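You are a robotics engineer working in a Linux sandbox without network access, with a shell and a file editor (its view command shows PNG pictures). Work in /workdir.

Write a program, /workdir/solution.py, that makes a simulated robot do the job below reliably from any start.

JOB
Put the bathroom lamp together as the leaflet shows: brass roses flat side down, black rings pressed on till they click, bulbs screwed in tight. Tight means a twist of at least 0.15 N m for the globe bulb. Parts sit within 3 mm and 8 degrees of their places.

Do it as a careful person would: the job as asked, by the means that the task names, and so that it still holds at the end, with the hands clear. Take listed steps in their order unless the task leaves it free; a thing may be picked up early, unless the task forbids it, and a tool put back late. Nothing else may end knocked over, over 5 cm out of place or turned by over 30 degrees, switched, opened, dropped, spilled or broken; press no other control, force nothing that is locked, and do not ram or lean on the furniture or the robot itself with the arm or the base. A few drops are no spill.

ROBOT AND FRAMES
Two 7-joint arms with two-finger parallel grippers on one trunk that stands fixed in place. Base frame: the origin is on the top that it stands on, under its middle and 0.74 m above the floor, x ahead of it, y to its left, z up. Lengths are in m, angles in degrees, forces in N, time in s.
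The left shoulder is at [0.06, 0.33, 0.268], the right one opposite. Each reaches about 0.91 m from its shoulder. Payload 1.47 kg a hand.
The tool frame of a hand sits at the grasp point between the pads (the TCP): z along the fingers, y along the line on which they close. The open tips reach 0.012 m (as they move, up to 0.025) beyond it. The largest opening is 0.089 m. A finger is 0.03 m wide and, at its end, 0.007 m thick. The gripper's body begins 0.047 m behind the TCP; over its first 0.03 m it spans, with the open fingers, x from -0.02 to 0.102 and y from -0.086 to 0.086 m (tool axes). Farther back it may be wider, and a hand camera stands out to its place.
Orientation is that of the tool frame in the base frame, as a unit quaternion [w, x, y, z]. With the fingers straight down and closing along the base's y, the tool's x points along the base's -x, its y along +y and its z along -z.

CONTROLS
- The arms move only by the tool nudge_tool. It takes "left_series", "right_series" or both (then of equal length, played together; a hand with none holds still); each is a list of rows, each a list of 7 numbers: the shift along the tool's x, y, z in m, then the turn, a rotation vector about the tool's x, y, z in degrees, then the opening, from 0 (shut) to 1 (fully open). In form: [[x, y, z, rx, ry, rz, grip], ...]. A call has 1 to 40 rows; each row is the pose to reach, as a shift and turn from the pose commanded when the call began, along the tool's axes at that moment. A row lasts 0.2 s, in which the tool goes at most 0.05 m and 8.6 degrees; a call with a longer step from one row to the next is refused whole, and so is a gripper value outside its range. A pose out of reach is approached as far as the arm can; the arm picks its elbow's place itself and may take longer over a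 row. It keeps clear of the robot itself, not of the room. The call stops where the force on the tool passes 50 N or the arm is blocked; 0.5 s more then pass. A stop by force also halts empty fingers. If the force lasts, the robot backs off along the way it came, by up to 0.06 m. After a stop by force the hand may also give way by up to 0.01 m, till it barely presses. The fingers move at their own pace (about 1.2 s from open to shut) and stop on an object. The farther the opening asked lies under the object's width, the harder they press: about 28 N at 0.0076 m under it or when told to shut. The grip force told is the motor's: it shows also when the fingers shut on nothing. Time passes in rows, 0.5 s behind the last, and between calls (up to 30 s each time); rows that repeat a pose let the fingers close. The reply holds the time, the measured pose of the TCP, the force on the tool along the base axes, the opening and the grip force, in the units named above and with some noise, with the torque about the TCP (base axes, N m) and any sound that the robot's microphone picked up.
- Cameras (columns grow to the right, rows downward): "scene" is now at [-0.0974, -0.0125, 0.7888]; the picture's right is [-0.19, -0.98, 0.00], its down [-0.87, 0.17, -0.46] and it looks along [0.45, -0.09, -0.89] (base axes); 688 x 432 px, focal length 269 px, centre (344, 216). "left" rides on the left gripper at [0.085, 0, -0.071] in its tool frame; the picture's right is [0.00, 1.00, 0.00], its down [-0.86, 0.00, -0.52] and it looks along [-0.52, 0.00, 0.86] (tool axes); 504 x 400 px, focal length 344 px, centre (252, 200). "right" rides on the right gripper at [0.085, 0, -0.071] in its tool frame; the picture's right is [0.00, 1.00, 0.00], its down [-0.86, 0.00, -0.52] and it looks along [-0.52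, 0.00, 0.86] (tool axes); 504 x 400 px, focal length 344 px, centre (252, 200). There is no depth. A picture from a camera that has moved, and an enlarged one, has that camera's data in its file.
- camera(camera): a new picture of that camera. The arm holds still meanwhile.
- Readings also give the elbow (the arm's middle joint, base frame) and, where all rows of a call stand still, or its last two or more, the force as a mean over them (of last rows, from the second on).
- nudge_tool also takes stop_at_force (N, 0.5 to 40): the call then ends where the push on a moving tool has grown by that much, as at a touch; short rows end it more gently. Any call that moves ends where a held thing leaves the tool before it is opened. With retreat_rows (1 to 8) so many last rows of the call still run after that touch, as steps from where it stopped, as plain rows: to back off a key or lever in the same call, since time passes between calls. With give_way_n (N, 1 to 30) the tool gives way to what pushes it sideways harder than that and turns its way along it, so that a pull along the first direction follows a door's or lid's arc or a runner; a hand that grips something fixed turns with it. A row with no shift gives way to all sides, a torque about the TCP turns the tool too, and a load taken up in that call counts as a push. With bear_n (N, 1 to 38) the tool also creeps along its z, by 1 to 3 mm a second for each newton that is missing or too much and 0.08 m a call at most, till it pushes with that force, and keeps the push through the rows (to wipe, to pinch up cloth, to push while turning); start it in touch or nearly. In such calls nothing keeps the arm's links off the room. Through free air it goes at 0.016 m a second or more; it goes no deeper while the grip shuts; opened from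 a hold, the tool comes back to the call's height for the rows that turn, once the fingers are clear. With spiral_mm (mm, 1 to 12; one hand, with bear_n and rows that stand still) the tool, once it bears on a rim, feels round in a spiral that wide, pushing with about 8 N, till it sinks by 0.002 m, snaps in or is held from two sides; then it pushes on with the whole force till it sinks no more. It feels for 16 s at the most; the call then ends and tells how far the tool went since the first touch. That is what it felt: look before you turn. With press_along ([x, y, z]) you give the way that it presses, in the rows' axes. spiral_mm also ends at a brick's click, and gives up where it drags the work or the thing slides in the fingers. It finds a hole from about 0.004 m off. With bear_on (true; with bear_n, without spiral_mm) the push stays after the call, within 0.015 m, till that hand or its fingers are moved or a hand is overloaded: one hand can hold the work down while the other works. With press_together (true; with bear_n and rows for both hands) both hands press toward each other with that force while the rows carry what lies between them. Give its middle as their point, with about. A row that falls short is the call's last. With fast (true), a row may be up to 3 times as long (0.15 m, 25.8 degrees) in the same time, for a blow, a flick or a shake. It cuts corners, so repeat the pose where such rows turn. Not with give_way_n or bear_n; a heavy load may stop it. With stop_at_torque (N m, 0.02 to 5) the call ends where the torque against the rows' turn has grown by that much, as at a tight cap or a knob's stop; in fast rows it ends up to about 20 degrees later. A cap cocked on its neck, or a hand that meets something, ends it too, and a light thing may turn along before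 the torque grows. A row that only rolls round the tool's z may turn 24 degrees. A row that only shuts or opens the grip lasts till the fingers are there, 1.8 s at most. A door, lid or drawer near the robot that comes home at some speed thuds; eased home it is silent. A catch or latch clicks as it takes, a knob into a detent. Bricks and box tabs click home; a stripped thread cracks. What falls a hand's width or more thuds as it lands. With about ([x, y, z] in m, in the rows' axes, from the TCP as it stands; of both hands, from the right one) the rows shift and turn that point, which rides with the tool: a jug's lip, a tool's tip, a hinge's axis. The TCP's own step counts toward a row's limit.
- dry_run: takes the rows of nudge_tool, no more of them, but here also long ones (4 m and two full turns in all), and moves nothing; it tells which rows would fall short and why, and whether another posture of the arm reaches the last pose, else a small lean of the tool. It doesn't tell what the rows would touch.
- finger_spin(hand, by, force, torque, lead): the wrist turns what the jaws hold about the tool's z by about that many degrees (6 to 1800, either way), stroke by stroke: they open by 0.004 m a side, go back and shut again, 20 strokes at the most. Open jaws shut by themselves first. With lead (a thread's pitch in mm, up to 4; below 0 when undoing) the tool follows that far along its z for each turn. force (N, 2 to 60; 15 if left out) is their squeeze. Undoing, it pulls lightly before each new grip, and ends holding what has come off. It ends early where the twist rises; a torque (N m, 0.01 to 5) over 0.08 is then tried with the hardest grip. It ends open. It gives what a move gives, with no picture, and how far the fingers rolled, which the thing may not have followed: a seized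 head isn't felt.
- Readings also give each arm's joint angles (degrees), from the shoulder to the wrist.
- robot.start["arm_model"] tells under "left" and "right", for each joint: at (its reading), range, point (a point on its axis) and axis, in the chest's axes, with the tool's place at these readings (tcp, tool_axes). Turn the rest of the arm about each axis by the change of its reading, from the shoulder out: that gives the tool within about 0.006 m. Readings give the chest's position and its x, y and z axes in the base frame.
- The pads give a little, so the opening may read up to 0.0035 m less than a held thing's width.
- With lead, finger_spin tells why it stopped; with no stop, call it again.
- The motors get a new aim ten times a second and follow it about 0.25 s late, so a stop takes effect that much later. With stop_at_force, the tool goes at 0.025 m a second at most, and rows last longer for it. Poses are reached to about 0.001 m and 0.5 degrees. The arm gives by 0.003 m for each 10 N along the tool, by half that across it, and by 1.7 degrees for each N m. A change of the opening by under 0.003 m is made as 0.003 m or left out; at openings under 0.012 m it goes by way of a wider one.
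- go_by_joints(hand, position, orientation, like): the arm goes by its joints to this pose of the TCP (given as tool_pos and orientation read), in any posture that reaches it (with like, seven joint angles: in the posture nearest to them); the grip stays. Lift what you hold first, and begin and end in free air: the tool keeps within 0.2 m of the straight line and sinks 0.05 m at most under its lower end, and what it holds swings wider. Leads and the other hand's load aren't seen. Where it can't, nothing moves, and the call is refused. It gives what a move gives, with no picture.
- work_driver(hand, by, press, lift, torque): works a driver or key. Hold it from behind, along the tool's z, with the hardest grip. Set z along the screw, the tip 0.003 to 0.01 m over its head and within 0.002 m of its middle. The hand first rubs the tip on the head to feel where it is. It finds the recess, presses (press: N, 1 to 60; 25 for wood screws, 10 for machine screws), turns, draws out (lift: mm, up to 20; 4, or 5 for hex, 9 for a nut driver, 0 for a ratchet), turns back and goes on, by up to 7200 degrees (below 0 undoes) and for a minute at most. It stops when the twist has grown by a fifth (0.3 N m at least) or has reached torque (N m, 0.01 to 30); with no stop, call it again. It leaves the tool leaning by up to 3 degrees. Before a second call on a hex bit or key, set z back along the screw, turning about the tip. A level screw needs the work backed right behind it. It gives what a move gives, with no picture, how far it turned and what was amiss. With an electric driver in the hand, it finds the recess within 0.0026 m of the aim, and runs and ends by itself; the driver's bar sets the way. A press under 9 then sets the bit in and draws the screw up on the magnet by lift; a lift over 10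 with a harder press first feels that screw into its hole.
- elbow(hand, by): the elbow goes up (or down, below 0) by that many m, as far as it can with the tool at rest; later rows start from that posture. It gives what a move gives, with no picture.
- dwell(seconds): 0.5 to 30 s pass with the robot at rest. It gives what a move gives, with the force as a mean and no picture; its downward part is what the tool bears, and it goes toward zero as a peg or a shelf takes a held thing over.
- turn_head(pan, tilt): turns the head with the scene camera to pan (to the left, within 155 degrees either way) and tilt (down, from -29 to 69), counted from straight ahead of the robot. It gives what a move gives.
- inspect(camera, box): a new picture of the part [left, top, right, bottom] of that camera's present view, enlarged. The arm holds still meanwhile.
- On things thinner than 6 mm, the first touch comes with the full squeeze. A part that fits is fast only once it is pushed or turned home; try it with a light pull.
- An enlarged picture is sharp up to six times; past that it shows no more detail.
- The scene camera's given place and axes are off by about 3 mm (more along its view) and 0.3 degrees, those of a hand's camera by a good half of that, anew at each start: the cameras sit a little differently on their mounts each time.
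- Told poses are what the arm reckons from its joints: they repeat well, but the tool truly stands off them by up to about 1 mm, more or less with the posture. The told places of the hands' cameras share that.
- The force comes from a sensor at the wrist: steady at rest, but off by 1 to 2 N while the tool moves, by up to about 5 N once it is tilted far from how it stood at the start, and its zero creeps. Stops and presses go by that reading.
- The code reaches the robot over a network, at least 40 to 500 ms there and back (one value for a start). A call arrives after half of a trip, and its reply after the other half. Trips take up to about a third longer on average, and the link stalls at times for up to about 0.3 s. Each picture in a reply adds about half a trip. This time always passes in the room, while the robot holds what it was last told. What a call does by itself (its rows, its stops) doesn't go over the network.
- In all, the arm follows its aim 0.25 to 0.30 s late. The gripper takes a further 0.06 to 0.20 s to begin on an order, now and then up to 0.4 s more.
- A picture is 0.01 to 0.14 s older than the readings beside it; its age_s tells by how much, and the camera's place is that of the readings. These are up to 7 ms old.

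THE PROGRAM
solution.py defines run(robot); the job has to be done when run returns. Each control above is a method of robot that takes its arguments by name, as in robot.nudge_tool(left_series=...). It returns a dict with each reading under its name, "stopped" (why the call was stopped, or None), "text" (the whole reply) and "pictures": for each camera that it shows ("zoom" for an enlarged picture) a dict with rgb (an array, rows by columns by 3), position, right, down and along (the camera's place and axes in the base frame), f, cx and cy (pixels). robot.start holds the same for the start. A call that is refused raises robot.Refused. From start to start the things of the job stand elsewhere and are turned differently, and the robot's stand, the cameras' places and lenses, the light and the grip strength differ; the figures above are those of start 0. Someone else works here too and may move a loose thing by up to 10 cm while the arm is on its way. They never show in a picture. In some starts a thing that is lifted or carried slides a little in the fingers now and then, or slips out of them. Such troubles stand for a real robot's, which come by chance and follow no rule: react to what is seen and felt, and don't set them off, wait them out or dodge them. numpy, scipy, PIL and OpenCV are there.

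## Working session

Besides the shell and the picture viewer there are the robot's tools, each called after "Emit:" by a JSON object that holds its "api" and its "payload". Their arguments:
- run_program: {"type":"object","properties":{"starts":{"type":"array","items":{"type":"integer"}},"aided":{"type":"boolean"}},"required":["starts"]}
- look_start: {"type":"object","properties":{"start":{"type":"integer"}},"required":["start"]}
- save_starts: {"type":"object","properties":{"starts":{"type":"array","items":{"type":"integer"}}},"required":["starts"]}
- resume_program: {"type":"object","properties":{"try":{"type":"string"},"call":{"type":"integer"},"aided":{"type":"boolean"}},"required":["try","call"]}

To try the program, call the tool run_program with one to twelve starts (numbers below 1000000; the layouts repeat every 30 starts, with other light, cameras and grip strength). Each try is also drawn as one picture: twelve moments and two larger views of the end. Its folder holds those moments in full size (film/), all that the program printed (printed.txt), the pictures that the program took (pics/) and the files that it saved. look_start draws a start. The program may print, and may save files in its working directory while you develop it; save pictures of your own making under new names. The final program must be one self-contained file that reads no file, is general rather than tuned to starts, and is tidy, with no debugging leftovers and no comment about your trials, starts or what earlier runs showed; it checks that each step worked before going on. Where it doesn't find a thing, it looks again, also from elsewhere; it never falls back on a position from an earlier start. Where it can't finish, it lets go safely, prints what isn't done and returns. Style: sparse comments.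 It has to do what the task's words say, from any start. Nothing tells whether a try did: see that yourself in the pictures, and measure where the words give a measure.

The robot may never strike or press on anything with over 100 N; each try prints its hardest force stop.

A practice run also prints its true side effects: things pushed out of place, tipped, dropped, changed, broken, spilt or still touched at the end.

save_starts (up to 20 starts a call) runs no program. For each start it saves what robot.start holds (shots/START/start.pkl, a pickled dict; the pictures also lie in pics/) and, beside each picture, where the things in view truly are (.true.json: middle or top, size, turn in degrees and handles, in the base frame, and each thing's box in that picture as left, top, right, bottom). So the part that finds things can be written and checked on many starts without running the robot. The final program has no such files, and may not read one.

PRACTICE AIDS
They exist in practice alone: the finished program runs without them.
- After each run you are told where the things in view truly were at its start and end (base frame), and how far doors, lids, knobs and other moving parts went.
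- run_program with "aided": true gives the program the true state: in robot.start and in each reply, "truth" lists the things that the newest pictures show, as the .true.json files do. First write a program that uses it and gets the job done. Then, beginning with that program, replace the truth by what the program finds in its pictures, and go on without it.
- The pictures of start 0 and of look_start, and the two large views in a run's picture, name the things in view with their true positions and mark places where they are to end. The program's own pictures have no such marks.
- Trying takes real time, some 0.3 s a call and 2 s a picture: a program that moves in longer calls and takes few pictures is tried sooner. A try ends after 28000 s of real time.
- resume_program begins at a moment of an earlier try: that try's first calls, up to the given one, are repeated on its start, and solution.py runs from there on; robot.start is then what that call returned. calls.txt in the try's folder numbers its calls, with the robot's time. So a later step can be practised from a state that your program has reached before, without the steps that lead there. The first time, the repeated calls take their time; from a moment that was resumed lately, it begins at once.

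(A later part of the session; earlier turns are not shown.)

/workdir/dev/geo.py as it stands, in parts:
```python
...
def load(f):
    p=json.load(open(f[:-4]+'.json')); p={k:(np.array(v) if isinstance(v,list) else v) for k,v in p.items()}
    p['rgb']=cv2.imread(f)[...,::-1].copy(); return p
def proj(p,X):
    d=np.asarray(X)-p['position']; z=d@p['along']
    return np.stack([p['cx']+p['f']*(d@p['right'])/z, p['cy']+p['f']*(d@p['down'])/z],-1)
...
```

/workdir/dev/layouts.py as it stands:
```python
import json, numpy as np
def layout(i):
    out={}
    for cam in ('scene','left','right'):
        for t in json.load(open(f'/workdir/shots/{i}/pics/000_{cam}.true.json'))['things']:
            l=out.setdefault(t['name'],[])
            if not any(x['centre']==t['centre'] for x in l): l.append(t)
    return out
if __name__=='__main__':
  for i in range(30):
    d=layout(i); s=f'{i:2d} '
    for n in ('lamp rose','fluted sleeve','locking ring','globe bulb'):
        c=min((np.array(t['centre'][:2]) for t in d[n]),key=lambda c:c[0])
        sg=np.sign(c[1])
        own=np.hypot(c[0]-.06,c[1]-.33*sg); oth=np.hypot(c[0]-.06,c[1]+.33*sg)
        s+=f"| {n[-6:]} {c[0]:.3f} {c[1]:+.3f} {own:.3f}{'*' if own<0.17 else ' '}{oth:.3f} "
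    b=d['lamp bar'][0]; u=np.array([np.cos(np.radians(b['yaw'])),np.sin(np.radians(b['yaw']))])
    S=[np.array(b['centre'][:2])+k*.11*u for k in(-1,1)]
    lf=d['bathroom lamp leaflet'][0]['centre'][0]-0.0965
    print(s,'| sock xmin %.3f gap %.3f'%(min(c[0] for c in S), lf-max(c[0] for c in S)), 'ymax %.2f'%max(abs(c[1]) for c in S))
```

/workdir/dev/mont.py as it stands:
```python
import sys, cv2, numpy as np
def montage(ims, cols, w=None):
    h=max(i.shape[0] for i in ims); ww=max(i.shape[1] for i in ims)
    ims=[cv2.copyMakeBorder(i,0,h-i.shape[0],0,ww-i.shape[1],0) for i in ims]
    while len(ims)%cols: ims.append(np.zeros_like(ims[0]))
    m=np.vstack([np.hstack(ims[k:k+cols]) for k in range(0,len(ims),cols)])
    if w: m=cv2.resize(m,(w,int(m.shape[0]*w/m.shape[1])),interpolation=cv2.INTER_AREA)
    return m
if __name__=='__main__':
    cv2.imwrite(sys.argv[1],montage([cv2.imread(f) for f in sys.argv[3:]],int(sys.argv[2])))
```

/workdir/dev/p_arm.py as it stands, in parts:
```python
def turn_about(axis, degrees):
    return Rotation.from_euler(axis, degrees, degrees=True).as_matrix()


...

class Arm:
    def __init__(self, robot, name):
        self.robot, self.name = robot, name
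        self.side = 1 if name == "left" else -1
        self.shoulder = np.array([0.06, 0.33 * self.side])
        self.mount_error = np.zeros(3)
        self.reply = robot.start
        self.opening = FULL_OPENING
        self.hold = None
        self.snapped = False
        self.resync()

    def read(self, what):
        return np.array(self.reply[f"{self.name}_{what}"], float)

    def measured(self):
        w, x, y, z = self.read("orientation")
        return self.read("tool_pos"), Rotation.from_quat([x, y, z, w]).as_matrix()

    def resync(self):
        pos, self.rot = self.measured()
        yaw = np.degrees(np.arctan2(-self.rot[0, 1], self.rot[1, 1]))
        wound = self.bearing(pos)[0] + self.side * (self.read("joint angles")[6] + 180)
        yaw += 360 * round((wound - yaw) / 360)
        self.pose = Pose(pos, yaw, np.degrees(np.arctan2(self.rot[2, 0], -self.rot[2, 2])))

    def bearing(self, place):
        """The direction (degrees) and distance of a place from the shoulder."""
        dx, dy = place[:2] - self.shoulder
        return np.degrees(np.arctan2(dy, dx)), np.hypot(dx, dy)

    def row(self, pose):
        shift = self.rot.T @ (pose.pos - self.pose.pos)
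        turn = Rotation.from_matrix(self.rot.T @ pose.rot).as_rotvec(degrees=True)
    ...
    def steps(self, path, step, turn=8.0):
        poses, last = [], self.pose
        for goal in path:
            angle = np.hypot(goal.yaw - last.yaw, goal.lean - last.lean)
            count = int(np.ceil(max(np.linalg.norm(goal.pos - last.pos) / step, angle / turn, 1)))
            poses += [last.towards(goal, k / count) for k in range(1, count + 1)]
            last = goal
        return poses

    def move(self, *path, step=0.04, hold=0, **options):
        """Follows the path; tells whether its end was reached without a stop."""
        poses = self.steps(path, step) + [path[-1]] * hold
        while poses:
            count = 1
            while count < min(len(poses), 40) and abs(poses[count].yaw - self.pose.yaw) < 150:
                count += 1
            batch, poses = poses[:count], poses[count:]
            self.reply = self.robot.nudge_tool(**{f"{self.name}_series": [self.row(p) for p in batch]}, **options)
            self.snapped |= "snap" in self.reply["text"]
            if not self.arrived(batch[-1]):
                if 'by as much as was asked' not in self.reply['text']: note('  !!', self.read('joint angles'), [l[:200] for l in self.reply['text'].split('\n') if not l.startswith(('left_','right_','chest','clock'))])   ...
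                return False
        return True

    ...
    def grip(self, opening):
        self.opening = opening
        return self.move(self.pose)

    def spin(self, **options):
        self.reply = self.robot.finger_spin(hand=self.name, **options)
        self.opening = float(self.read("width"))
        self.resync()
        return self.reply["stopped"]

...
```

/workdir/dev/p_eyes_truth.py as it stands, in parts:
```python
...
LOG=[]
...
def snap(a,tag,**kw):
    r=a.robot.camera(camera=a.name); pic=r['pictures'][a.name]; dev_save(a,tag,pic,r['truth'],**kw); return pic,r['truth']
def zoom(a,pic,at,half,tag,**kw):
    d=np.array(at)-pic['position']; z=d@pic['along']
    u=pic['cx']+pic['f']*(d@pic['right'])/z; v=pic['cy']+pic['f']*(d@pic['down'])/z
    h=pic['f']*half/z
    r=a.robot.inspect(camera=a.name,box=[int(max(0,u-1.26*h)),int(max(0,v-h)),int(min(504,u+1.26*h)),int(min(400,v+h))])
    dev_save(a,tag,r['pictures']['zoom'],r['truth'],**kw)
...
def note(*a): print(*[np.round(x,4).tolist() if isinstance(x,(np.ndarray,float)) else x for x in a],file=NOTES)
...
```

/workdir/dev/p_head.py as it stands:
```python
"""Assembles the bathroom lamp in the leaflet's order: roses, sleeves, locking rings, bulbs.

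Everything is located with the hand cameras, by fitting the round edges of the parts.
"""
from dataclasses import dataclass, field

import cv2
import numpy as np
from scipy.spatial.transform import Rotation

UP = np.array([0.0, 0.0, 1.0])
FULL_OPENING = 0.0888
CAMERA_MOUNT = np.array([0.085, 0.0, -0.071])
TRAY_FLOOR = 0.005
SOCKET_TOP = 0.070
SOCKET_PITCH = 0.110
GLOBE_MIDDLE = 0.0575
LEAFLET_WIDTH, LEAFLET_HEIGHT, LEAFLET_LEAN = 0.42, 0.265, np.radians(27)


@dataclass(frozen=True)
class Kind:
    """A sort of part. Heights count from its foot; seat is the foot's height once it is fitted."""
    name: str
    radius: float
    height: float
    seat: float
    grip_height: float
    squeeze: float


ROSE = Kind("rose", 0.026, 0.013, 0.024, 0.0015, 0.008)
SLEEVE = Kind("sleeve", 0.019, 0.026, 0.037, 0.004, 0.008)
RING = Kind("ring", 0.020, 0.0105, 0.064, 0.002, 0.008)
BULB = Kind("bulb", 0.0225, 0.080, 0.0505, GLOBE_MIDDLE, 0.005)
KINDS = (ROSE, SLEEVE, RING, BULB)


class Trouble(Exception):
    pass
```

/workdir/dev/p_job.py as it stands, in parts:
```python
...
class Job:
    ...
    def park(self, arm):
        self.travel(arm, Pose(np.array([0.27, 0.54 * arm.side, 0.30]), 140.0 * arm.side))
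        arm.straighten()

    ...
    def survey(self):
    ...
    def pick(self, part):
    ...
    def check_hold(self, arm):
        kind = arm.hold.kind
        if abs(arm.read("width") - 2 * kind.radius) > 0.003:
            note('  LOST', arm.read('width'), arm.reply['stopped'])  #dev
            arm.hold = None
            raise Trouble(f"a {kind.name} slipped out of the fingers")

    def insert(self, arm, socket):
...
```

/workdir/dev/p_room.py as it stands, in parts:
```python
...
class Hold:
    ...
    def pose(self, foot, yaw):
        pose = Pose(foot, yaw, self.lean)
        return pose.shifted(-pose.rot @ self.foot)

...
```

```bash
cd /workdir && python3 - <<'E'
import sys; sys.path.insert(0,'dev')
import numpy as np
from layouts import layout
r=[]
for i in range(30):
    b=layout(i)['lamp bar'][0]; u=np.array([np.cos(np.radians(b['yaw'])),np.sin(np.radians(b['yaw']))])
    S=[np.array(b['centre'][:2])+k*.11*u for k in(-1,1)]
    r.append((float(round(min(np.hypot(c[0]-.06,c[1]-.33*g) for c in S for g in (1,-1)),3)),float(round(max(np.hypot(c[0]-.06,c[1]-.33*g) for c in S for g in (1,-1)),3)),i))
print(sorted(r)[:6],sorted(r,key=lambda x:-x[1])[:4])
E
ls runs/018_start22/ | tr '\n' ' '; ls runs/018_start29 | tr '\n' ' '
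```

```text
[(0.202, 0.59, 3), (0.211, 0.506, 18), (0.23, 0.477, 9), (0.241, 0.55, 4), (0.25, 0.531, 25), (0.25, 0.548, 12)] [(0.406, 0.64, 7), (0.415, 0.611, 16), (0.315, 0.601, 11), (0.309, 0.601, 27)]
calls.txt d000_survey.png d001_survey.png d002_survey.png d003_pick_rose.png d004_aim_rose.png d005_aimz_rose.png d006_check_rose.png d007_pick_rose.png d008_trouble.png d009_survey.png d010_survey.png d011_survey.png d012_pick_rose.png d013_aim_rose.png d014_aimz_rose.png d015_check_rose.png d016_pick_rose.png d017_aim_rose.png d018_aimz_rose.png d019_check_rose.png d020_pick_sleeve.png d021_aim_sleeve.png d022_aimz_sleeve.png d023_check_sleeve.png d024_pick_sleeve.png d025_aim_sleeve.png d026_aimz_sleeve.png d027_check_sleeve.png d028_pick_sleeve.png d029_aim_sleeve.png d030_aimz_sleeve.png d031_check_sleeve.png d032_pick_ring.png d033_aim_ring.png d034_aimz_ring.png d035_check_ring.png d036_pick_ring.png d037_aim_ring.png d038_aimz_ring.png d039_check_ring.png d040_pick_ring.png d041_aim_ring.png d042_aimz_ring.png d043_check_ring.png d044_pick_bulb.png d045_aim_bulb.png d046_aimz_bulb.png d047_check_bulb.png d048_pick_bulb.png d049_aim_bulb.png d050_aimz_bulb.png d051_check_bulb.png d052_pick_bulb.png d053_aim_bulb.png d054_aimz_bulb.png d055_check_bulb.png d056_check_bulb.png film film.png log.pkl out.txt pics printed.txt solution.py calls.txt d000_survey.png d001_survey.png d002_survey.png d003_pick_rose.png d004_aim_rose.png d005_aimz_rose.png d006_check_rose.png d007_pick_rose.png d008_trouble.png d009_survey.png d010_survey.png d011_survey.png d012_pick_rose.png d013_aim_rose.png d014_aimz_rose.png d015_check_rose.png d016_trouble.png d017_survey.png d018_survey.png d019_survey.png d020_trouble.png d021_survey.png d022_survey.png d023_survey.png d024_trouble.png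 d025_survey.png d026_survey.png d027_survey.png film film.png log.pkl out.txt pics printed.txt solution.py 
```

```bash
cd /workdir/runs/018_start22 && python3 ../../dev/mont.py ../../dev/a.png 4 d012* d013* d014* d015* d024* d025* d026* d027* d036* d037* d038* d039* d048* d049* d050* d051*
```

```text
(no output)
```

View /workdir/dev/a.png

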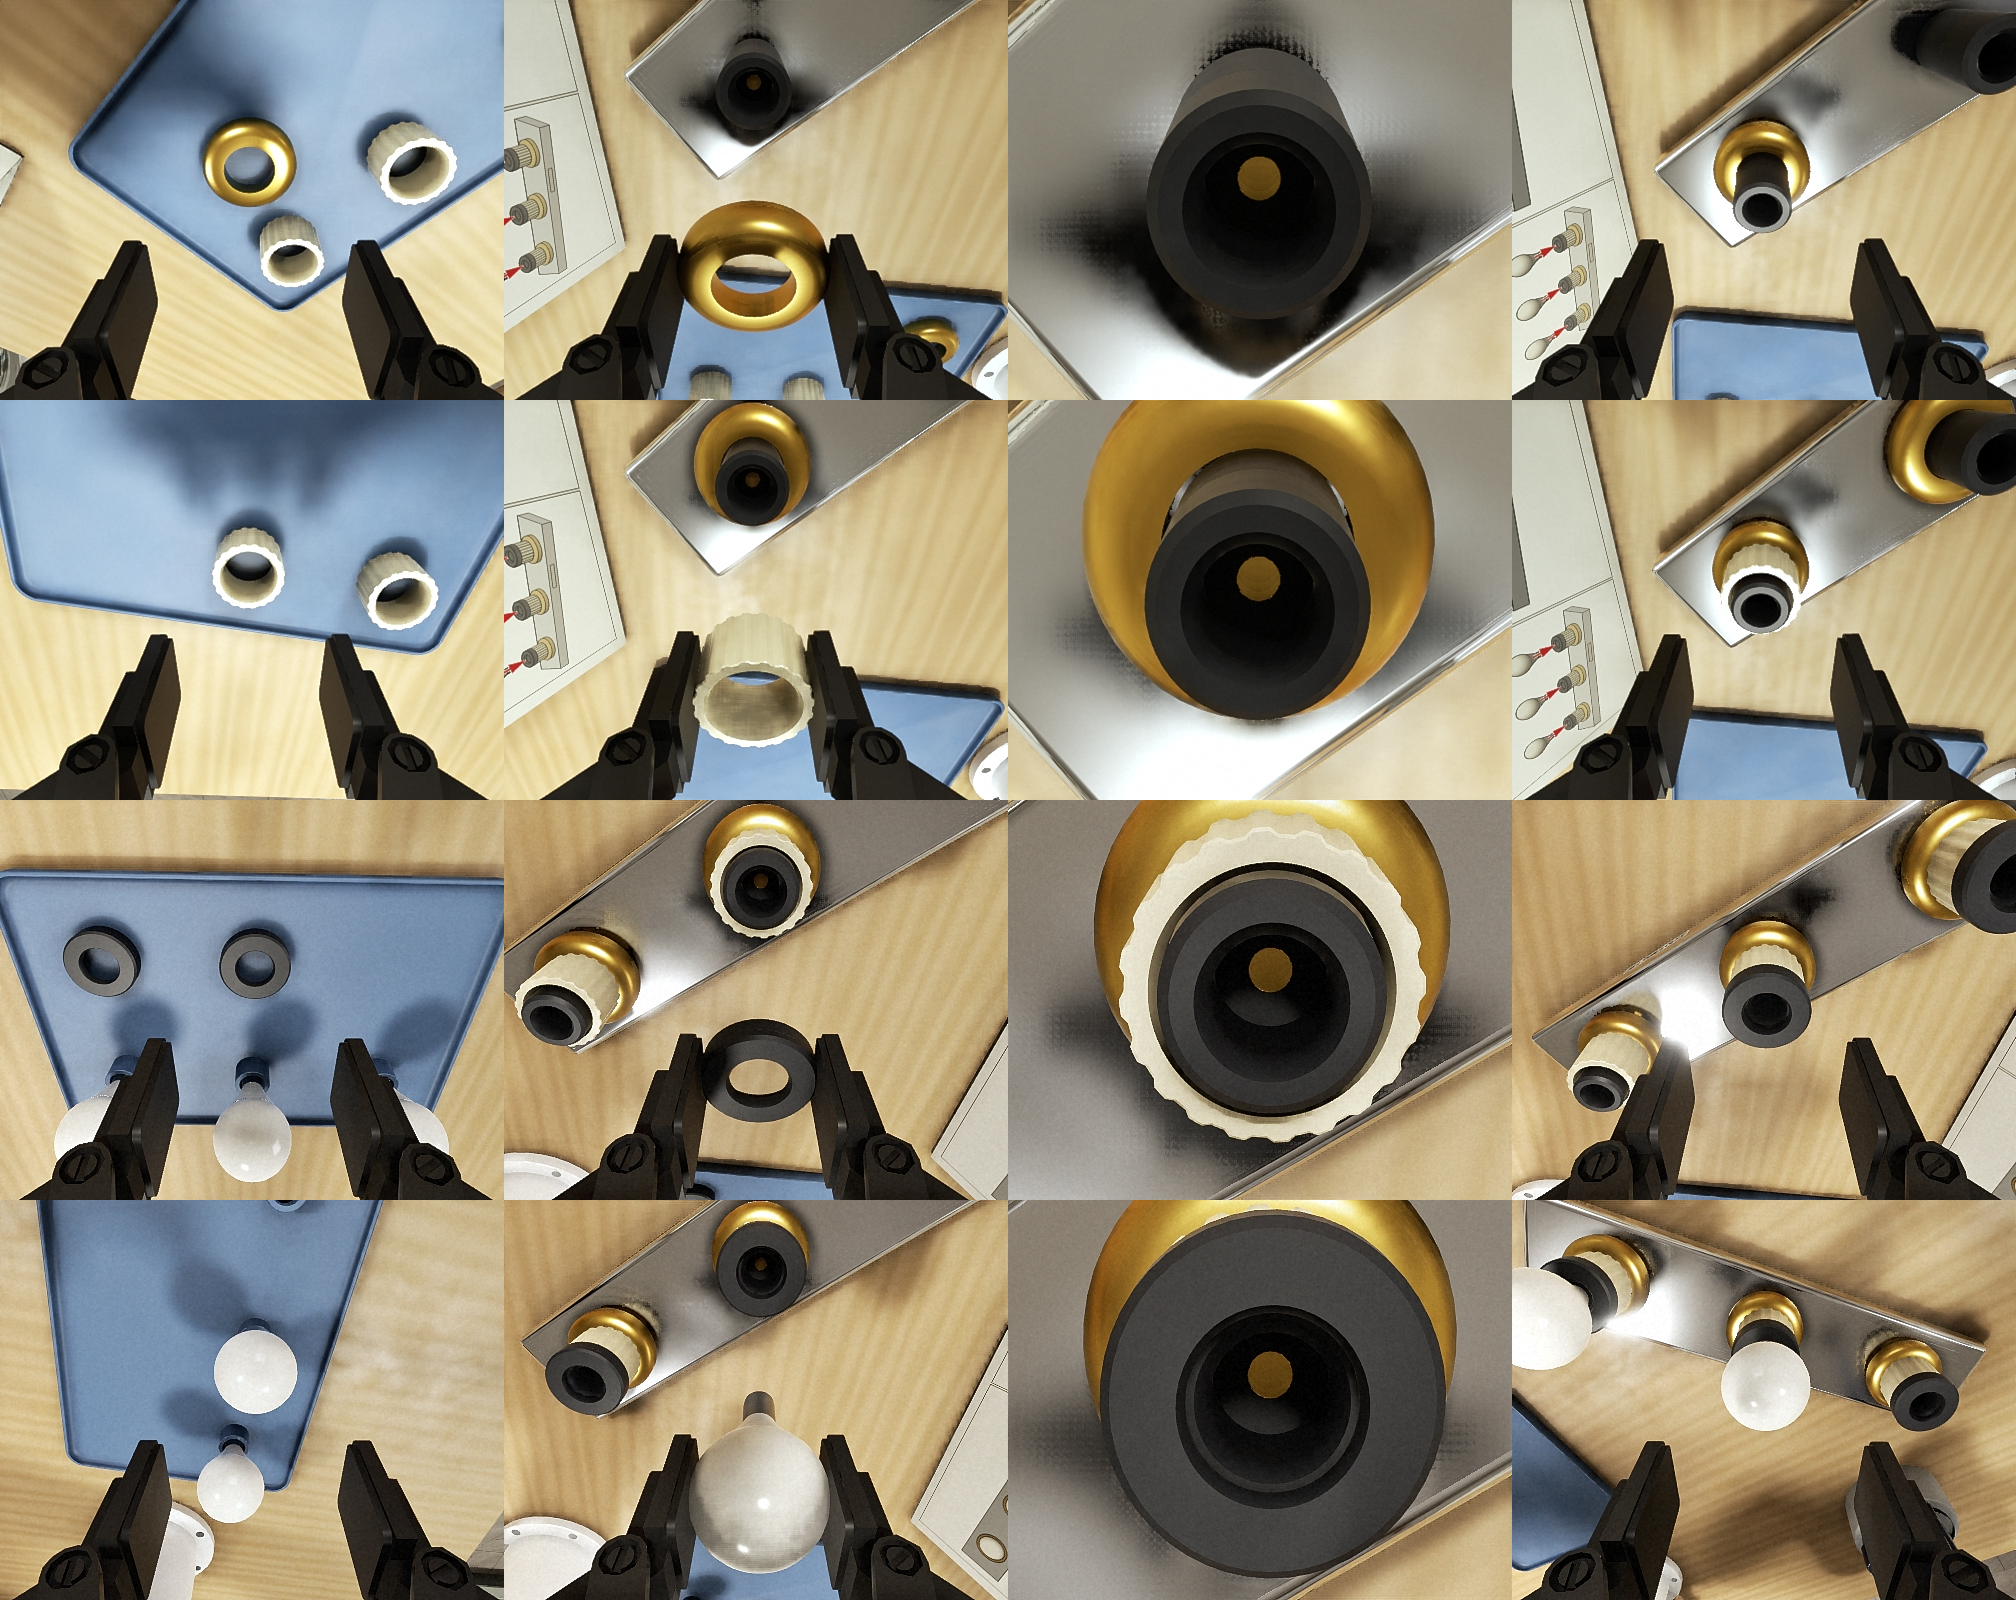

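```bash
cd /workdir && cat > dev/data.py <<'E'
import pickle, glob, cv2, numpy as np
TN={'rose':'lamp rose','sleeve':'fluted sleeve','ring':'locking ring','bulb':'globe bulb'}
def entries(pattern, tags=None):
    for d in sorted(glob.glob('/workdir/runs/'+pattern)):
        try: L=pickle.load(open(d+'/log.pkl','rb'))
        except FileNotFoundError: continue
        for e in L:
            if tags is None or e['tag'].startswith(tags):
                e=dict(e); e['path']=d+'/'+e['file']; e['name']=d.split('/')[-1]+'/'+e['file'][:-4]
                e['pic']=dict(e['pic'],rgb=cv2.imread(e['path'])[...,::-1].copy()); yield e
E
python3 - <<'E'
import sys; sys.path.insert(0,'dev')
from data import *; from geo import proj; from mont import montage
ims=[]
for e in entries('018_start29','survey'):
    if e['file'][:4] in('d009','d011'):
        for t in e['truth']:
            if 'rose' in t['name'] and t['centre'][2]<0.02:
                u,v=proj(e['pic'],t['centre']).astype(int)
                if 30<u<474 and 30<v<370: ims.append(cv2.resize(e['pic']['rgb'][v-30:v+30,u-30:u+30,::-1],(300,300),interpolation=cv2.INTER_CUBIC))
print(len(ims)); cv2.imwrite('dev/a.png',montage(ims,4))
E
ls runs/004_start7/pics runs/006_start17/pics runs/007_start17/pics | grep png | tr '\n' ' '
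```

```text
2
000_left.png 000_right.png 000_scene.png 001_zoom.png 004_left.png 005_right.png 008_right.png 010_right.png 012_right.png 014_right.png 016_zoom.png 021_right.png 023_left.png 024_zoom.png 025_zoom.png 026_zoom.png 000_left.png 000_right.png 000_scene.png 006_right.png 007_zoom.png 010_left.png 013_left.png 016_left.png 017_zoom.png 020_left.png 021_zoom.png 024_left.png 025_zoom.png 029_left.png 031_left.png 035_left.png 036_zoom.png 038_left.png 039_zoom.png 042_left.png 043_zoom.png 048_left.png 054_right.png 058_right.png 059_zoom.png 061_right.png 062_zoom.png 080_right.png 081_zoom.png 084_right.png 085_zoom.png 000_left.png 000_right.png 000_scene.png 013_left.png 026_left.png 031_left.png 037_right.png 040_right.png 041_zoom.png 044_right.png 045_zoom.png 062_right.png 063_zoom.png 068_right.png 069_zoom.png 074_right.png 079_right.png 080_zoom.png 082_right.png 083_zoom.png 
```

View /workdir/dev/a.png

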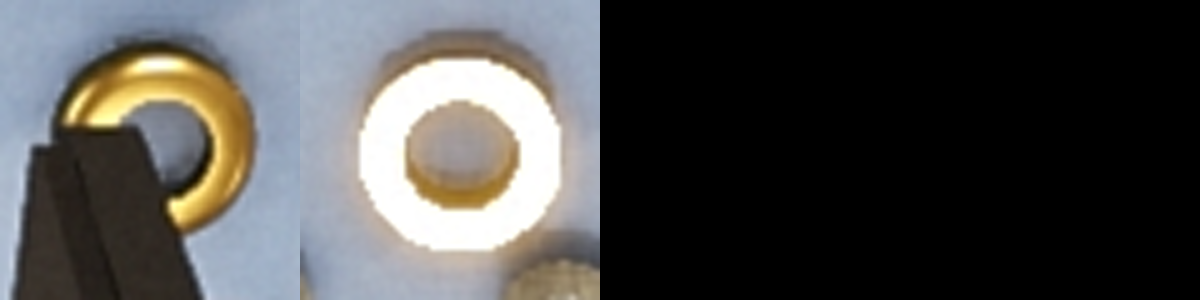

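```bash
cd /workdir && python3 - <<'E'
s=open('dev/p_arm.py').read()
a=s.index('@dataclass'); b=s.index('class Arm')
s=s[:a]+'''@dataclass
class Pose:
    """A TCP place with the fingers down, leaning about the closing axis (positive: camera up)."""
    pos: np.ndarray
    yaw: float
    lean: float = 0.0
    roll: float = 0.0

    @property
    def angles(self):
        return np.array([self.yaw, self.lean, self.roll])

    @property
    def rot(self):
        return Rotation.from_euler("ZYZ", self.angles + [0, 180, 0], degrees=True).as_matrix()

    def shifted(self, by):
        return Pose(self.pos + by, *self.angles)

    def at_height(self, z):
        return self.shifted((z - self.pos[2]) * UP)

    def towards(self, other, part):
        return Pose(self.pos + part * (other.pos - self.pos), *(self.angles + part * (other.angles - self.angles)))


'''+s[b:]
a=s.index('    def resync'); b=s.index('    def bearing')
s=s[:a]+'''    def resync(self):
        pos, self.rot = self.measured()
        rot = self.rot @ turn_about("z", -self.pose.roll)
        yaw = np.degrees(np.arctan2(-rot[0, 1], rot[1, 1]))
        yaw += 360 * round((self.pose.yaw - yaw) / 360)
        self.pose = Pose(pos, yaw, np.degrees(np.arctan2(rot[2, 0], -rot[2, 2])), self.pose.roll)

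    def sync_with_wrist(self):
        """Counts the yaw's whole turns from the last joint, so that no later move winds it past its stop."""
        pos = self.read("tool_pos")
        self.pose = Pose(pos, self.bearing(pos)[0] + self.side * (self.read("joint angles")[6] + 180))
        self.resync()

'''+s[b:]
s=s.replace("""        self.snapped = False
        self.resync()""","""        self.snapped = False
        self.sync_with_wrist()""")
s=s.replace("""self.read("width"))
        self.resync()""","""self.read("width"))
        self.sync_with_wrist()""")
s=s.replace("angle = np.hypot(goal.yaw - last.yaw, goal.lean - last.lean)","angle = np.abs(goal.angles - last.angles).sum()")
s=s.replace("abs(poses[count].yaw - self.pose.yaw) < 150","np.abs(poses[count].angles - self.pose.angles).sum() < 150")
open('dev/p_arm.py','w').write(s)
E
cat > dev/e9.py <<'E'
def run(robot):
    job=Job(robot); job.survey(); L,R=job.arms
    def say(a,t): note(t,a.name,a.reply['clock'],a.read('tool_pos'),a.read('joint angles'),a.read('ft_force'),a.read('width'),[l[:150] for l in a.reply['text'].split('\n') if not l.startswith(('left_','right_','chest','clock','head'))])
    for kind,spot in ((ROSE,(0.25,0.12)),(RING,(0.25,-0.14))):
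        A=job.pick(max((p for p in job.room.parts if p.kind is kind),key=lambda p:p.foot[0])); B=L if A is R else R
        M=np.array([0.32,0,0.22])
        centre=A.hold.foot-[0,0,kind.height/2]
        pa=Pose(M,90.*A.side,90.,45.*A.side); pa=pa.shifted(-pa.rot@centre)
        pb=Pose(M,90.*B.side,90.,45.*A.side); pb=pb.shifted(-pb.rot@centre)
        note('axes',pa.rot[:,1]@pb.rot[:,1],pa.rot[:,0],pb.rot[:,0])
        A.move(A.pose.at_height(0.22),Pose(np.array([0.32,0.15*A.side,0.22]),90.*A.side),pa,hold=1); say(A,'giver')
        B.opening=2*kind.radius+0.016
        B.move(Pose(np.array([0.32,0.3*B.side,0.22]),90.*B.side),pb.shifted([0,0.08*B.side,0]),hold=1); say(B,'taker')
        pic,_=snap(B,'under_'+kind.name); zoom(B,pic,M,0.034,'underz_'+kind.name)
        pic,_=snap(A,'held_'+kind.name); zoom(A,pic,M,0.034,'heldz_'+kind.name)
        B.move(pb,step=0.01,hold=1,stop_at_force=8); say(B,'in')
        B.grip(2*kind.radius-kind.squeeze); say(B,'shut')
        A.grip(2*kind.radius+0.016); say(A,'open'); hold=A.hold; A.hold=None
        A.move(pa.shifted([0,0.08*A.side,0]),Pose(np.array([0.32,0.3*A.side,0.22]),90.*A.side)); say(A,'back')
        job.park(A)
        B.move(Pose(np.array([0.32,0.15*B.side,0.22]),90.*B.side),hold=1); say(B,'down')
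        pic,t=snap(B,'held_'+kind.name); note([(x['centre'],x['tilt']) for x in t if x['name']==TN[kind.name]])
        g=hold.pose(np.array([*spot,0.0]),90.*B.side)
        B.move(g.at_height(0.15),g.shifted(0.02*UP)); B.move(g,step=0.003,stop_at_force=5); B.grip(2*kind.radius+0.016); B.move(g.shifted(0.09*UP),hold=1); say(B,'put')
        pic,t=snap(B,'flipped_'+kind.name); zoom(B,pic,g.pos,0.04,'flippedz_'+kind.name)
        job.active=B
    for kind in (SLEEVE,BULB):
        A=job.pick(max((p for p in job.room.parts if p.kind is kind),key=lambda p:p.foot[0])); B=L if A is R else R
        pa=Pose(np.array([0.32,0,0.22]),0.)
        A.move(A.pose.at_height(0.22),pa,hold=1); say(A,'giver')
        mid=pa.pos+pa.rot@(A.hold.foot-[0,0,kind.height/2])
        pb=Pose(mid+[0,0.2*B.side,0],90.*B.side,121.); pb=pb.shifted(-pb.rot@CAMERA_MOUNT)
        B.move(Pose(np.array([0.32,0.3*B.side,0.22]),90.*B.side),Pose(pb.pos,pb.yaw,60),hold=1); say(B,'looker')
        pb=Pose(mid+[0,0.2*B.side,0],90.*B.side,59.); pb=Pose(pb.pos,pb.yaw,121.)
        B.move(pb.shifted(-pb.rot@CAMERA_MOUNT),hold=1); say(B,'looker')
        A.move(Pose(pa.pos,90.*A.side*0+(-90. if A is R else 90.)),hold=1)
        pic,_=snap(B,'side_'+kind.name); zoom(B,pic,mid,0.05,'sidez_'+kind.name)
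        B.move(Pose(np.array([0.32,0.3*B.side,0.22]),90.*B.side)); job.park(B)
        g=Pose(np.array([0.27,0.17*A.side+0.03*A.side,0.06]),90.*A.side,50.)
        A.move(g.at_height(0.2),g,hold=1); A.grip(0.07); A.hold=None; A.move(Pose(g.pos+0.08*UP,g.yaw),hold=10)
        pic,t=snap(A,'lying_'+kind.name); note([(x['centre'],x['tilt']) for x in t if x['name']==TN[kind.name]])
    job.survey()
E
cat dev/p_head.py dev/p_arm.py dev/p_room.py dev/p_eyes_truth.py dev/p_job.py dev/e9.py > solution.py
```

```text
(no output)
```

Emit:
{"api": "run_program", "payload": {"starts": [17], "aided": true}}

```text
start 17: the program crashed; ended at 124 s after 75 calls; force stops 0; side effects: none; picture: runs/019_start17/film.png
truly, at the start (base frame, m): lamp bar middle [0.39, -0.04, 0.035], turned -81.0 degrees; lamp rose middle [0.293, 0.285, 0.012], turned -93.0 degrees; fluted sleeve middle [0.297, 0.37, 0.018], turned -93.0 degrees; lamp rose middle [0.381, 0.281, 0.012], turned -93.0 degrees; fluted sleeve middle [0.385, 0.366, 0.018], turned -93.0 degrees; lamp rose middle [0.469, 0.277, 0.012], turned -93.0 degrees; fluted sleeve middle [0.473, 0.362, 0.018], turned -93.0 degrees; locking ring middle [0.309, -0.318, 0.01], turned -89.0 degrees; globe bulb middle [0.311, -0.403, 0.045], turned -89.0 degrees; locking ring middle [0.397, -0.316, 0.01], turned -89.0 degrees; globe bulb middle [0.399, -0.401, 0.045], turned -89.0 degrees; locking ring middle [0.485, -0.314, 0.01], turned -89.0 degrees; globe bulb middle [0.487, -0.399, 0.045], turned -89.0 degrees; bathroom lamp leaflet middle [0.61, -0.02, 0.133], turned -92.0 degrees; blue bulb tray middle [0.398, -0.361, 0.011], turned -89.0 degrees; blue sleeve tray middle [0.383, 0.321, 0.006],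 turned -93.0 degrees
truly, at the end (base frame, m): 
Traceback (most recent call last):
  File "solution.py", line 620, in run
    A=job.pick(max((p for p in job.room.parts if p.kind is kind),key=lambda p:p.foot[0])); B=L if A is R else R
  File "solution.py", line 441, in pick
    raise Trouble(f"a {kind.name} is no longer where it was")
<run_path>.Trouble: a sleeve is no longer where it was
```

```bash
cd /workdir && cut -c1-330 runs/019_start17/out.txt
```

```text
 stance 0 0 of 151 yaw 27.6165 turn 35.0 lean 0.0 gap 0.0209 via 0 z 0.1188
  gripped 0.0521 24.9 [0.1, 0.1, 0.1]
  J [19.4, -1.9, -11.9, 137.8, -0.6, 44.1, -144.7]
  J [19.4, -1.9, -11.9, 137.8, -0.6, 44.1, -144.7]
axes 0.0 [-0.7071, 0.0, 0.7071] [0.7071, 0.0, 0.7071]
giver left 32.1 [0.3199, 0.0171, 0.2201] [102.7, -88.5, -89.9, 165.9, 39.3, 2.1, -173.8] [0.3, 0.7, -0.1] 0.0521 ["left joints allow a turn about the tool's z of: [80.0, -360.0]"]
taker right 38.3 [0.3219, -0.0979, 0.219] [20.6, -8.5, -24.0, 162.3, 85.5, 87.9, -109.7] [-0.1, -0.6, 0.5] 0.068 ["right joints allow a turn about the tool's z of: [280.0, -60.0]"]
in right 42.7 [0.3215, -0.0179, 0.219] [29.9, -6.3, -13.8, 160.4, 103.8, 81.4, -110.8] [0.1, -0.3, -0.1] 0.068 ["right joints allow a turn about the tool's z of: [280.0, -60.0]"]
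shut right 44.6 [0.3214, -0.0179, 0.2193] [29.8, -6.0, -13.9, 160.3, 103.6, 81.8, -110.9] [-2.4, -1.6, 3.6] 0.0521 ["right joints allow a turn about the tool's z of: [280.0, -60.0]"]
open left 46.6 [0.3214, 0.018, 0.2188] [102.6, -88.4, -90.0, 165.8, 39.3, 2.1, -173.8] [0.2, 0.5, 0.2] 0.0685 ["left joints allow a turn about the tool's z of: [80.0, -360.0]"]
back left 51.0 [0.32, 0.2999, 0.2204] [21.9, -44.4, -12.9, 154.1, -9.6, 69.7, -74.0] [0.0, -0.2, 0.1] 0.0685 ["left joints allow a turn about the tool's z of: [170.0, -330.0]"]
down right 59.0 [0.3219, -0.1503, 0.2189] [11.9, -31.7, 20.1, 145.8, 11.2, 64.8, -65.6] [0.1, -0.1, -0.1] 0.0521 ["right joints allow a turn about the tool's z of: [280.0, -190.0]"]
[([0.293, 0.285, 0.012], 0), ([0.381, 0.281, 0.012], 0), ([0.322, -0.15, 0.202], 180)]
put right 68.0 [0.2483, 0.1201, 0.1129] [23.3, 17.2, 45.9, 121.8, -17.1, 47.4, -10.3] [0.2, 0.0, -0.5] 0.0685 ["right joints allow a turn about the tool's z of: [190.0, -190.0]"]
 stance 0 0 of 76 yaw -92.844 turn 95.0 lean 0.0 gap 0.027 via 0 z 0.1209
  gripped 0.0399 24.3 [0.2, 0.1, 0.2]
  J [-12.6, -0.3, 14.7, 135.5, 0.2, 44.7, -85.2]
  J [-12.6, -0.3, 14.7, 135.5, 0.2, 44.7, -85.2]
axes 0.0 [-0.7071, 0.0, 0.7071] [0.7071, -0.0, 0.7071]
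giver right 86.3 [0.3188, -0.0208, 0.2197] [100.2, -92.2, -101.7, 168.7, -4.5, 0.9, -142.8] [0.3, -0.5, 0.1] 0.0399 ["right joints allow a turn about the tool's z of: [360.0, -80.0]"]
taker left 92.5 [0.3186, 0.1009, 0.2188] [33.4, -10.2, -37.7, 162.8, 83.6, 85.8, -109.0] [0.2, 0.6, 0.3] 0.0565 ["left joints allow a turn about the tool's z of: [60.0, -280.0]"]
in left 96.9 [0.3185, 0.0205, 0.2184] [42.8, -7.3, -27.2, 160.9, 102.6, 80.1, -110.6] [0.2, 0.6, 0.6] 0.0565 ["left joints allow a turn about the tool's z of: [60.0, -280.0]"]
shut left 98.3 [0.3187, 0.0207, 0.2183] [42.8, -7.3, -27.2, 160.9, 102.7, 80.0, -110.6] [0.6, 0.5, 0.6] 0.0403 ["left joints allow a turn about the tool's z of: [60.0, -280.0]"]
open right 99.4 [0.3187, -0.0209, 0.2198] [100.2, -92.2, -101.6, 168.7, -4.5, 0.8, -142.7] [0.3, -0.4, 0.0] 0.0565 ["right joints allow a turn about the tool's z of: [360.0, -80.0]"]
back right 103.8 [0.3183, -0.3004, 0.2198] [35.5, -48.2, -24.1, 154.0, -18.6, 72.1, -65.4] [0.3, -0.4, -0.1] 0.0565 ["right joints allow a turn about the tool's z of: [300.0, -170.0]"]
down left 112.2 [0.3193, 0.15, 0.2192] [19.9, -30.6, 13.1, 145.9, 7.5, 64.7, -62.1] [0.1, -0.5, 0.4] 0.0403 ["left joints allow a turn about the tool's z of: [190.0, -280.0]"]
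[([0.309, -0.318, 0.01], 0), ([0.397, -0.316, 0.01], 0), ([0.319, 0.15, 0.2], 179)]
put left 119.8 [0.2505, -0.1401, 0.1161] [33.8, 18.2, 36.1, 117.4, -14.1, 48.4, -12.2] [0.0, -0.3, -0.1] 0.0565 ["left joints allow a turn about the tool's z of: [190.0, -200.0]"]
 stance 0 0 of 160 yaw 99.4305 turn 95.0 lean 0.0 gap 0.0259 via 0 z 0.1231
```

```bash
cd /workdir && python3 - <<'E'
s=open('dev/e9.py').read()
a=s.index("    for kind,spot in"); b=s.index("    for kind in (SLEEVE,BULB)")
s=s[:a]+'''    def get(kind):
        for _ in range(3):
            try:
                A=job.pick(max((p for p in job.room.parts if p.kind is kind),key=lambda p:p.foot[0])); job.check_hold(A); return A
            except Trouble as t: note('T',t)
'''+s[b:]
s=s.replace("A=job.pick(max((p for p in job.room.parts if p.kind is kind),key=lambda p:p.foot[0])); B=L if A is R else R","A=get(kind); B=L if A is R else R")
a=s.index("        pb=Pose(mid+[0,0.2*B.side,0],90.*B.side,121.)"); b=s.index("        pic,_=snap(B,'side_'")
s=s[:a]+'''        pb=Pose(mid+[0,0.25*B.side,0],90.*B.side,110.)
        B.move(Pose(np.array([0.32,0.3*B.side,0.22]),90.*B.side),pb.shifted(-pb.rot@CAMERA_MOUNT),hold=1); say(B,'looker')
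'''+s[b:]
s=s.replace("(SLEEVE,BULB)","(SLEEVE,BULB,SLEEVE,BULB)").replace("0.27,0.17*A.side+0.03*A.side,0.06]),90.*A.side,50.","0.27-0.06*(len(LOG)>12),0.15*A.side,0.06]),(90.-70*(len(LOG)>12))*A.side,50.")
open('dev/e10.py','w').write(s)
E
cat dev/p_head.py dev/p_arm.py dev/p_room.py dev/p_eyes_truth.py dev/p_job.py dev/e10.py > solution.py
```

```text
(no output)
```

Emit:
{"api": "run_program", "payload": {"starts": [17], "aided": true}}

```text
start 17: the program ran to its end; ended at 200 s after 116 calls; force stops 0; side effects: none; picture: runs/020_start17/film.png
truly, at the start (base frame, m): lamp bar middle [0.39, -0.04, 0.035], turned -81.0 degrees; lamp rose middle [0.293, 0.285, 0.012], turned -93.0 degrees; fluted sleeve middle [0.297, 0.37, 0.018], turned -93.0 degrees; lamp rose middle [0.381, 0.281, 0.012], turned -93.0 degrees; fluted sleeve middle [0.385, 0.366, 0.018], turned -93.0 degrees; lamp rose middle [0.469, 0.277, 0.012], turned -93.0 degrees; fluted sleeve middle [0.473, 0.362, 0.018], turned -93.0 degrees; locking ring middle [0.309, -0.318, 0.01], turned -89.0 degrees; globe bulb middle [0.311, -0.403, 0.045], turned -89.0 degrees; locking ring middle [0.397, -0.316, 0.01], turned -89.0 degrees; globe bulb middle [0.399, -0.401, 0.045], turned -89.0 degrees; locking ring middle [0.485, -0.314, 0.01], turned -89.0 degrees; globe bulb middle [0.487, -0.399, 0.045], turned -89.0 degrees; bathroom lamp leaflet middle [0.61, -0.02, 0.133], turned -92.0 degrees; blue bulb tray middle [0.398, -0.361, 0.011], turned -89.0 degrees; blue sleeve tray middle [0.383, 0.321, 0.006], turned -93.0 degrees
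truly, at the end (base frame, m): lamp bar middle [0.39, -0.04, 0.035], turned -81.0 degrees; lamp rose middle [0.293, 0.285, 0.012], turned -93.0 degrees; fluted sleeve middle [0.297, 0.369, 0.018], turned -93.0 degrees; lamp rose middle [0.381, 0.281, 0.012], turned -93.0 degrees; fluted sleeve middle [0.176, 0.129, 0.013], turned 158.0 degrees; lamp rose middle [0.469, 0.277, 0.012], turned -93.0 degrees; fluted sleeve middle [0.3, 0.144, 0.019], turned -17.0 degrees; locking ring middle [0.309, -0.318, 0.01], turned -89.0 degrees; globe bulb middle [0.311, -0.403, 0.045], turned -88.0 degrees; locking ring middle [0.397, -0.316, 0.01], turned -89.0 degrees; globe bulb middle [0.201, -0.124, 0.017], turned 2.0 degrees; locking ring middle [0.485, -0.314, 0.01], turned -89.0 degrees; globe bulb middle [0.271, -0.1, 0.017], turned -11.0 degrees; blue bulb tray middle [0.398, -0.361, 0.011], turned -89.0 degrees; bathroom lamp leaflet middle [0.61, -0.02, 0.133], turned -92.0 degrees
```

```bash
cd /workdir && grep -E "^T|^\[|!!|loose" runs/020_start17/out.txt | cut -c1-250; ls runs/020_start17 runs/019_start17 | grep ^d0 | tr '\n' ' '
```

```text
  !! [-1.5, 21.6, -18.2, 152.1, 72.9, 106.8, -175.4] ["right joints allow a turn about the tool's z of: [350.0, 0.0]", 'the right wrist leant on something, up to 33 N', 'stops so far: 1', 'stopped in row 2 (right hand): the arm was blocked (hand on s
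[([0.297, 0.37, 0.018], 0), ([0.385, 0.366, 0.018], 0), ([0.3, 0.144, 0.019], 90)]
  !! [-52.8, 39.8, 30.6, 148.6, 62.9, 89.3, -175.5] ["left joints allow a turn about the tool's z of: [0.0, -350.0]", 'the left wrist leant on something, up to 33 N', 'stops so far: 2', 'stopped in row 3 (left hand): the arm was blocked (hand on some
[([0.311, -0.403, 0.045], 0), ([0.399, -0.401, 0.045], 0), ([0.271, -0.1, 0.017], 74)]
  !! [-8.7, 21.3, -11.3, 151.5, 72.3, 104.8, -174.9] ["right joints allow a turn about the tool's z of: [350.0, 0.0]", 'the right wrist leant on something, up to 39 N', 'hardest press of base, trunk or arm so far: 38 N', 'stops so far: 3', 'stopped i
[([0.297, 0.37, 0.018], 0), ([0.176, 0.129, 0.013], 0), ([0.3, 0.144, 0.019], 90)]
  !! [-53.7, 37.2, 31.3, 149.2, 63.8, 90.2, -174.0] ["left joints allow a turn about the tool's z of: [0.0, -350.0]", 'the left wrist leant on something, up to 47 N', 'hardest press of base, trunk or arm so far: 38 N', 'stops so far: 4', 'stopped in 
[([0.311, -0.403, 0.045], 0), ([0.201, -0.124, 0.017], 74), ([0.271, -0.1, 0.017], 74)]
  loose [('sleeve', [0.176, 0.129, 0.013], 0), ('sleeve', [0.3, 0.144, 0.019], 90), ('e bulb', [0.201, -0.124, 0.017], 74), ('e bulb', [0.271, -0.1, 0.017], 74)]
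  loose [('sleeve', [0.176, 0.129, 0.013], 0), ('sleeve', [0.3, 0.144, 0.019], 90), ('e bulb', [0.201, -0.124, 0.017], 74), ('e bulb', [0.271, -0.1, 0.017], 74)]
  loose [('sleeve', [0.176, 0.129, 0.013], 0), ('sleeve', [0.3, 0.144, 0.019], 90), ('e bulb', [0.201, -0.124, 0.017], 74), ('e bulb', [0.271, -0.1, 0.017], 74)]
d000_survey.png d001_survey.png d002_survey.png d003_pick_rose.png d004_under_rose.png d005_underz_rose.png d006_held_rose.png d007_heldz_rose.png d008_held_rose.png d009_flipped_rose.png d010_flippedz_rose.png d011_pick_ring.png d012_under_ring.png d013_underz_ring.png d014_held_ring.png d015_heldz_ring.png d016_held_ring.png d017_flipped_ring.png d018_flippedz_ring.png d019_pick_sleeve.png d000_survey.png d001_survey.png d002_survey.png d003_pick_sleeve.png d004_side_sleeve.png d005_sidez_sleeve.png d006_lying_sleeve.png d007_pick_bulb.png d008_side_bulb.png d009_sidez_bulb.png d010_lying_bulb.png d011_pick_sleeve.png d012_side_sleeve.png d013_sidez_sleeve.png d014_lying_sleeve.png d015_pick_bulb.png d016_side_bulb.png d017_sidez_bulb.png d018_lying_bulb.png d019_survey.png d020_survey.png d021_survey.png 
```

```bash
cd /workdir/runs && python3 ../dev/mont.py ../dev/a.png 4 019*/d005* 019*/d007* 019*/d010* 019*/d013* 019*/d015* 019*/d018* 020*/d005* 020*/d009* 020*/d019* 020*/d020* 020*/d021* 020*/d018*
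```

```text
(no output)
```

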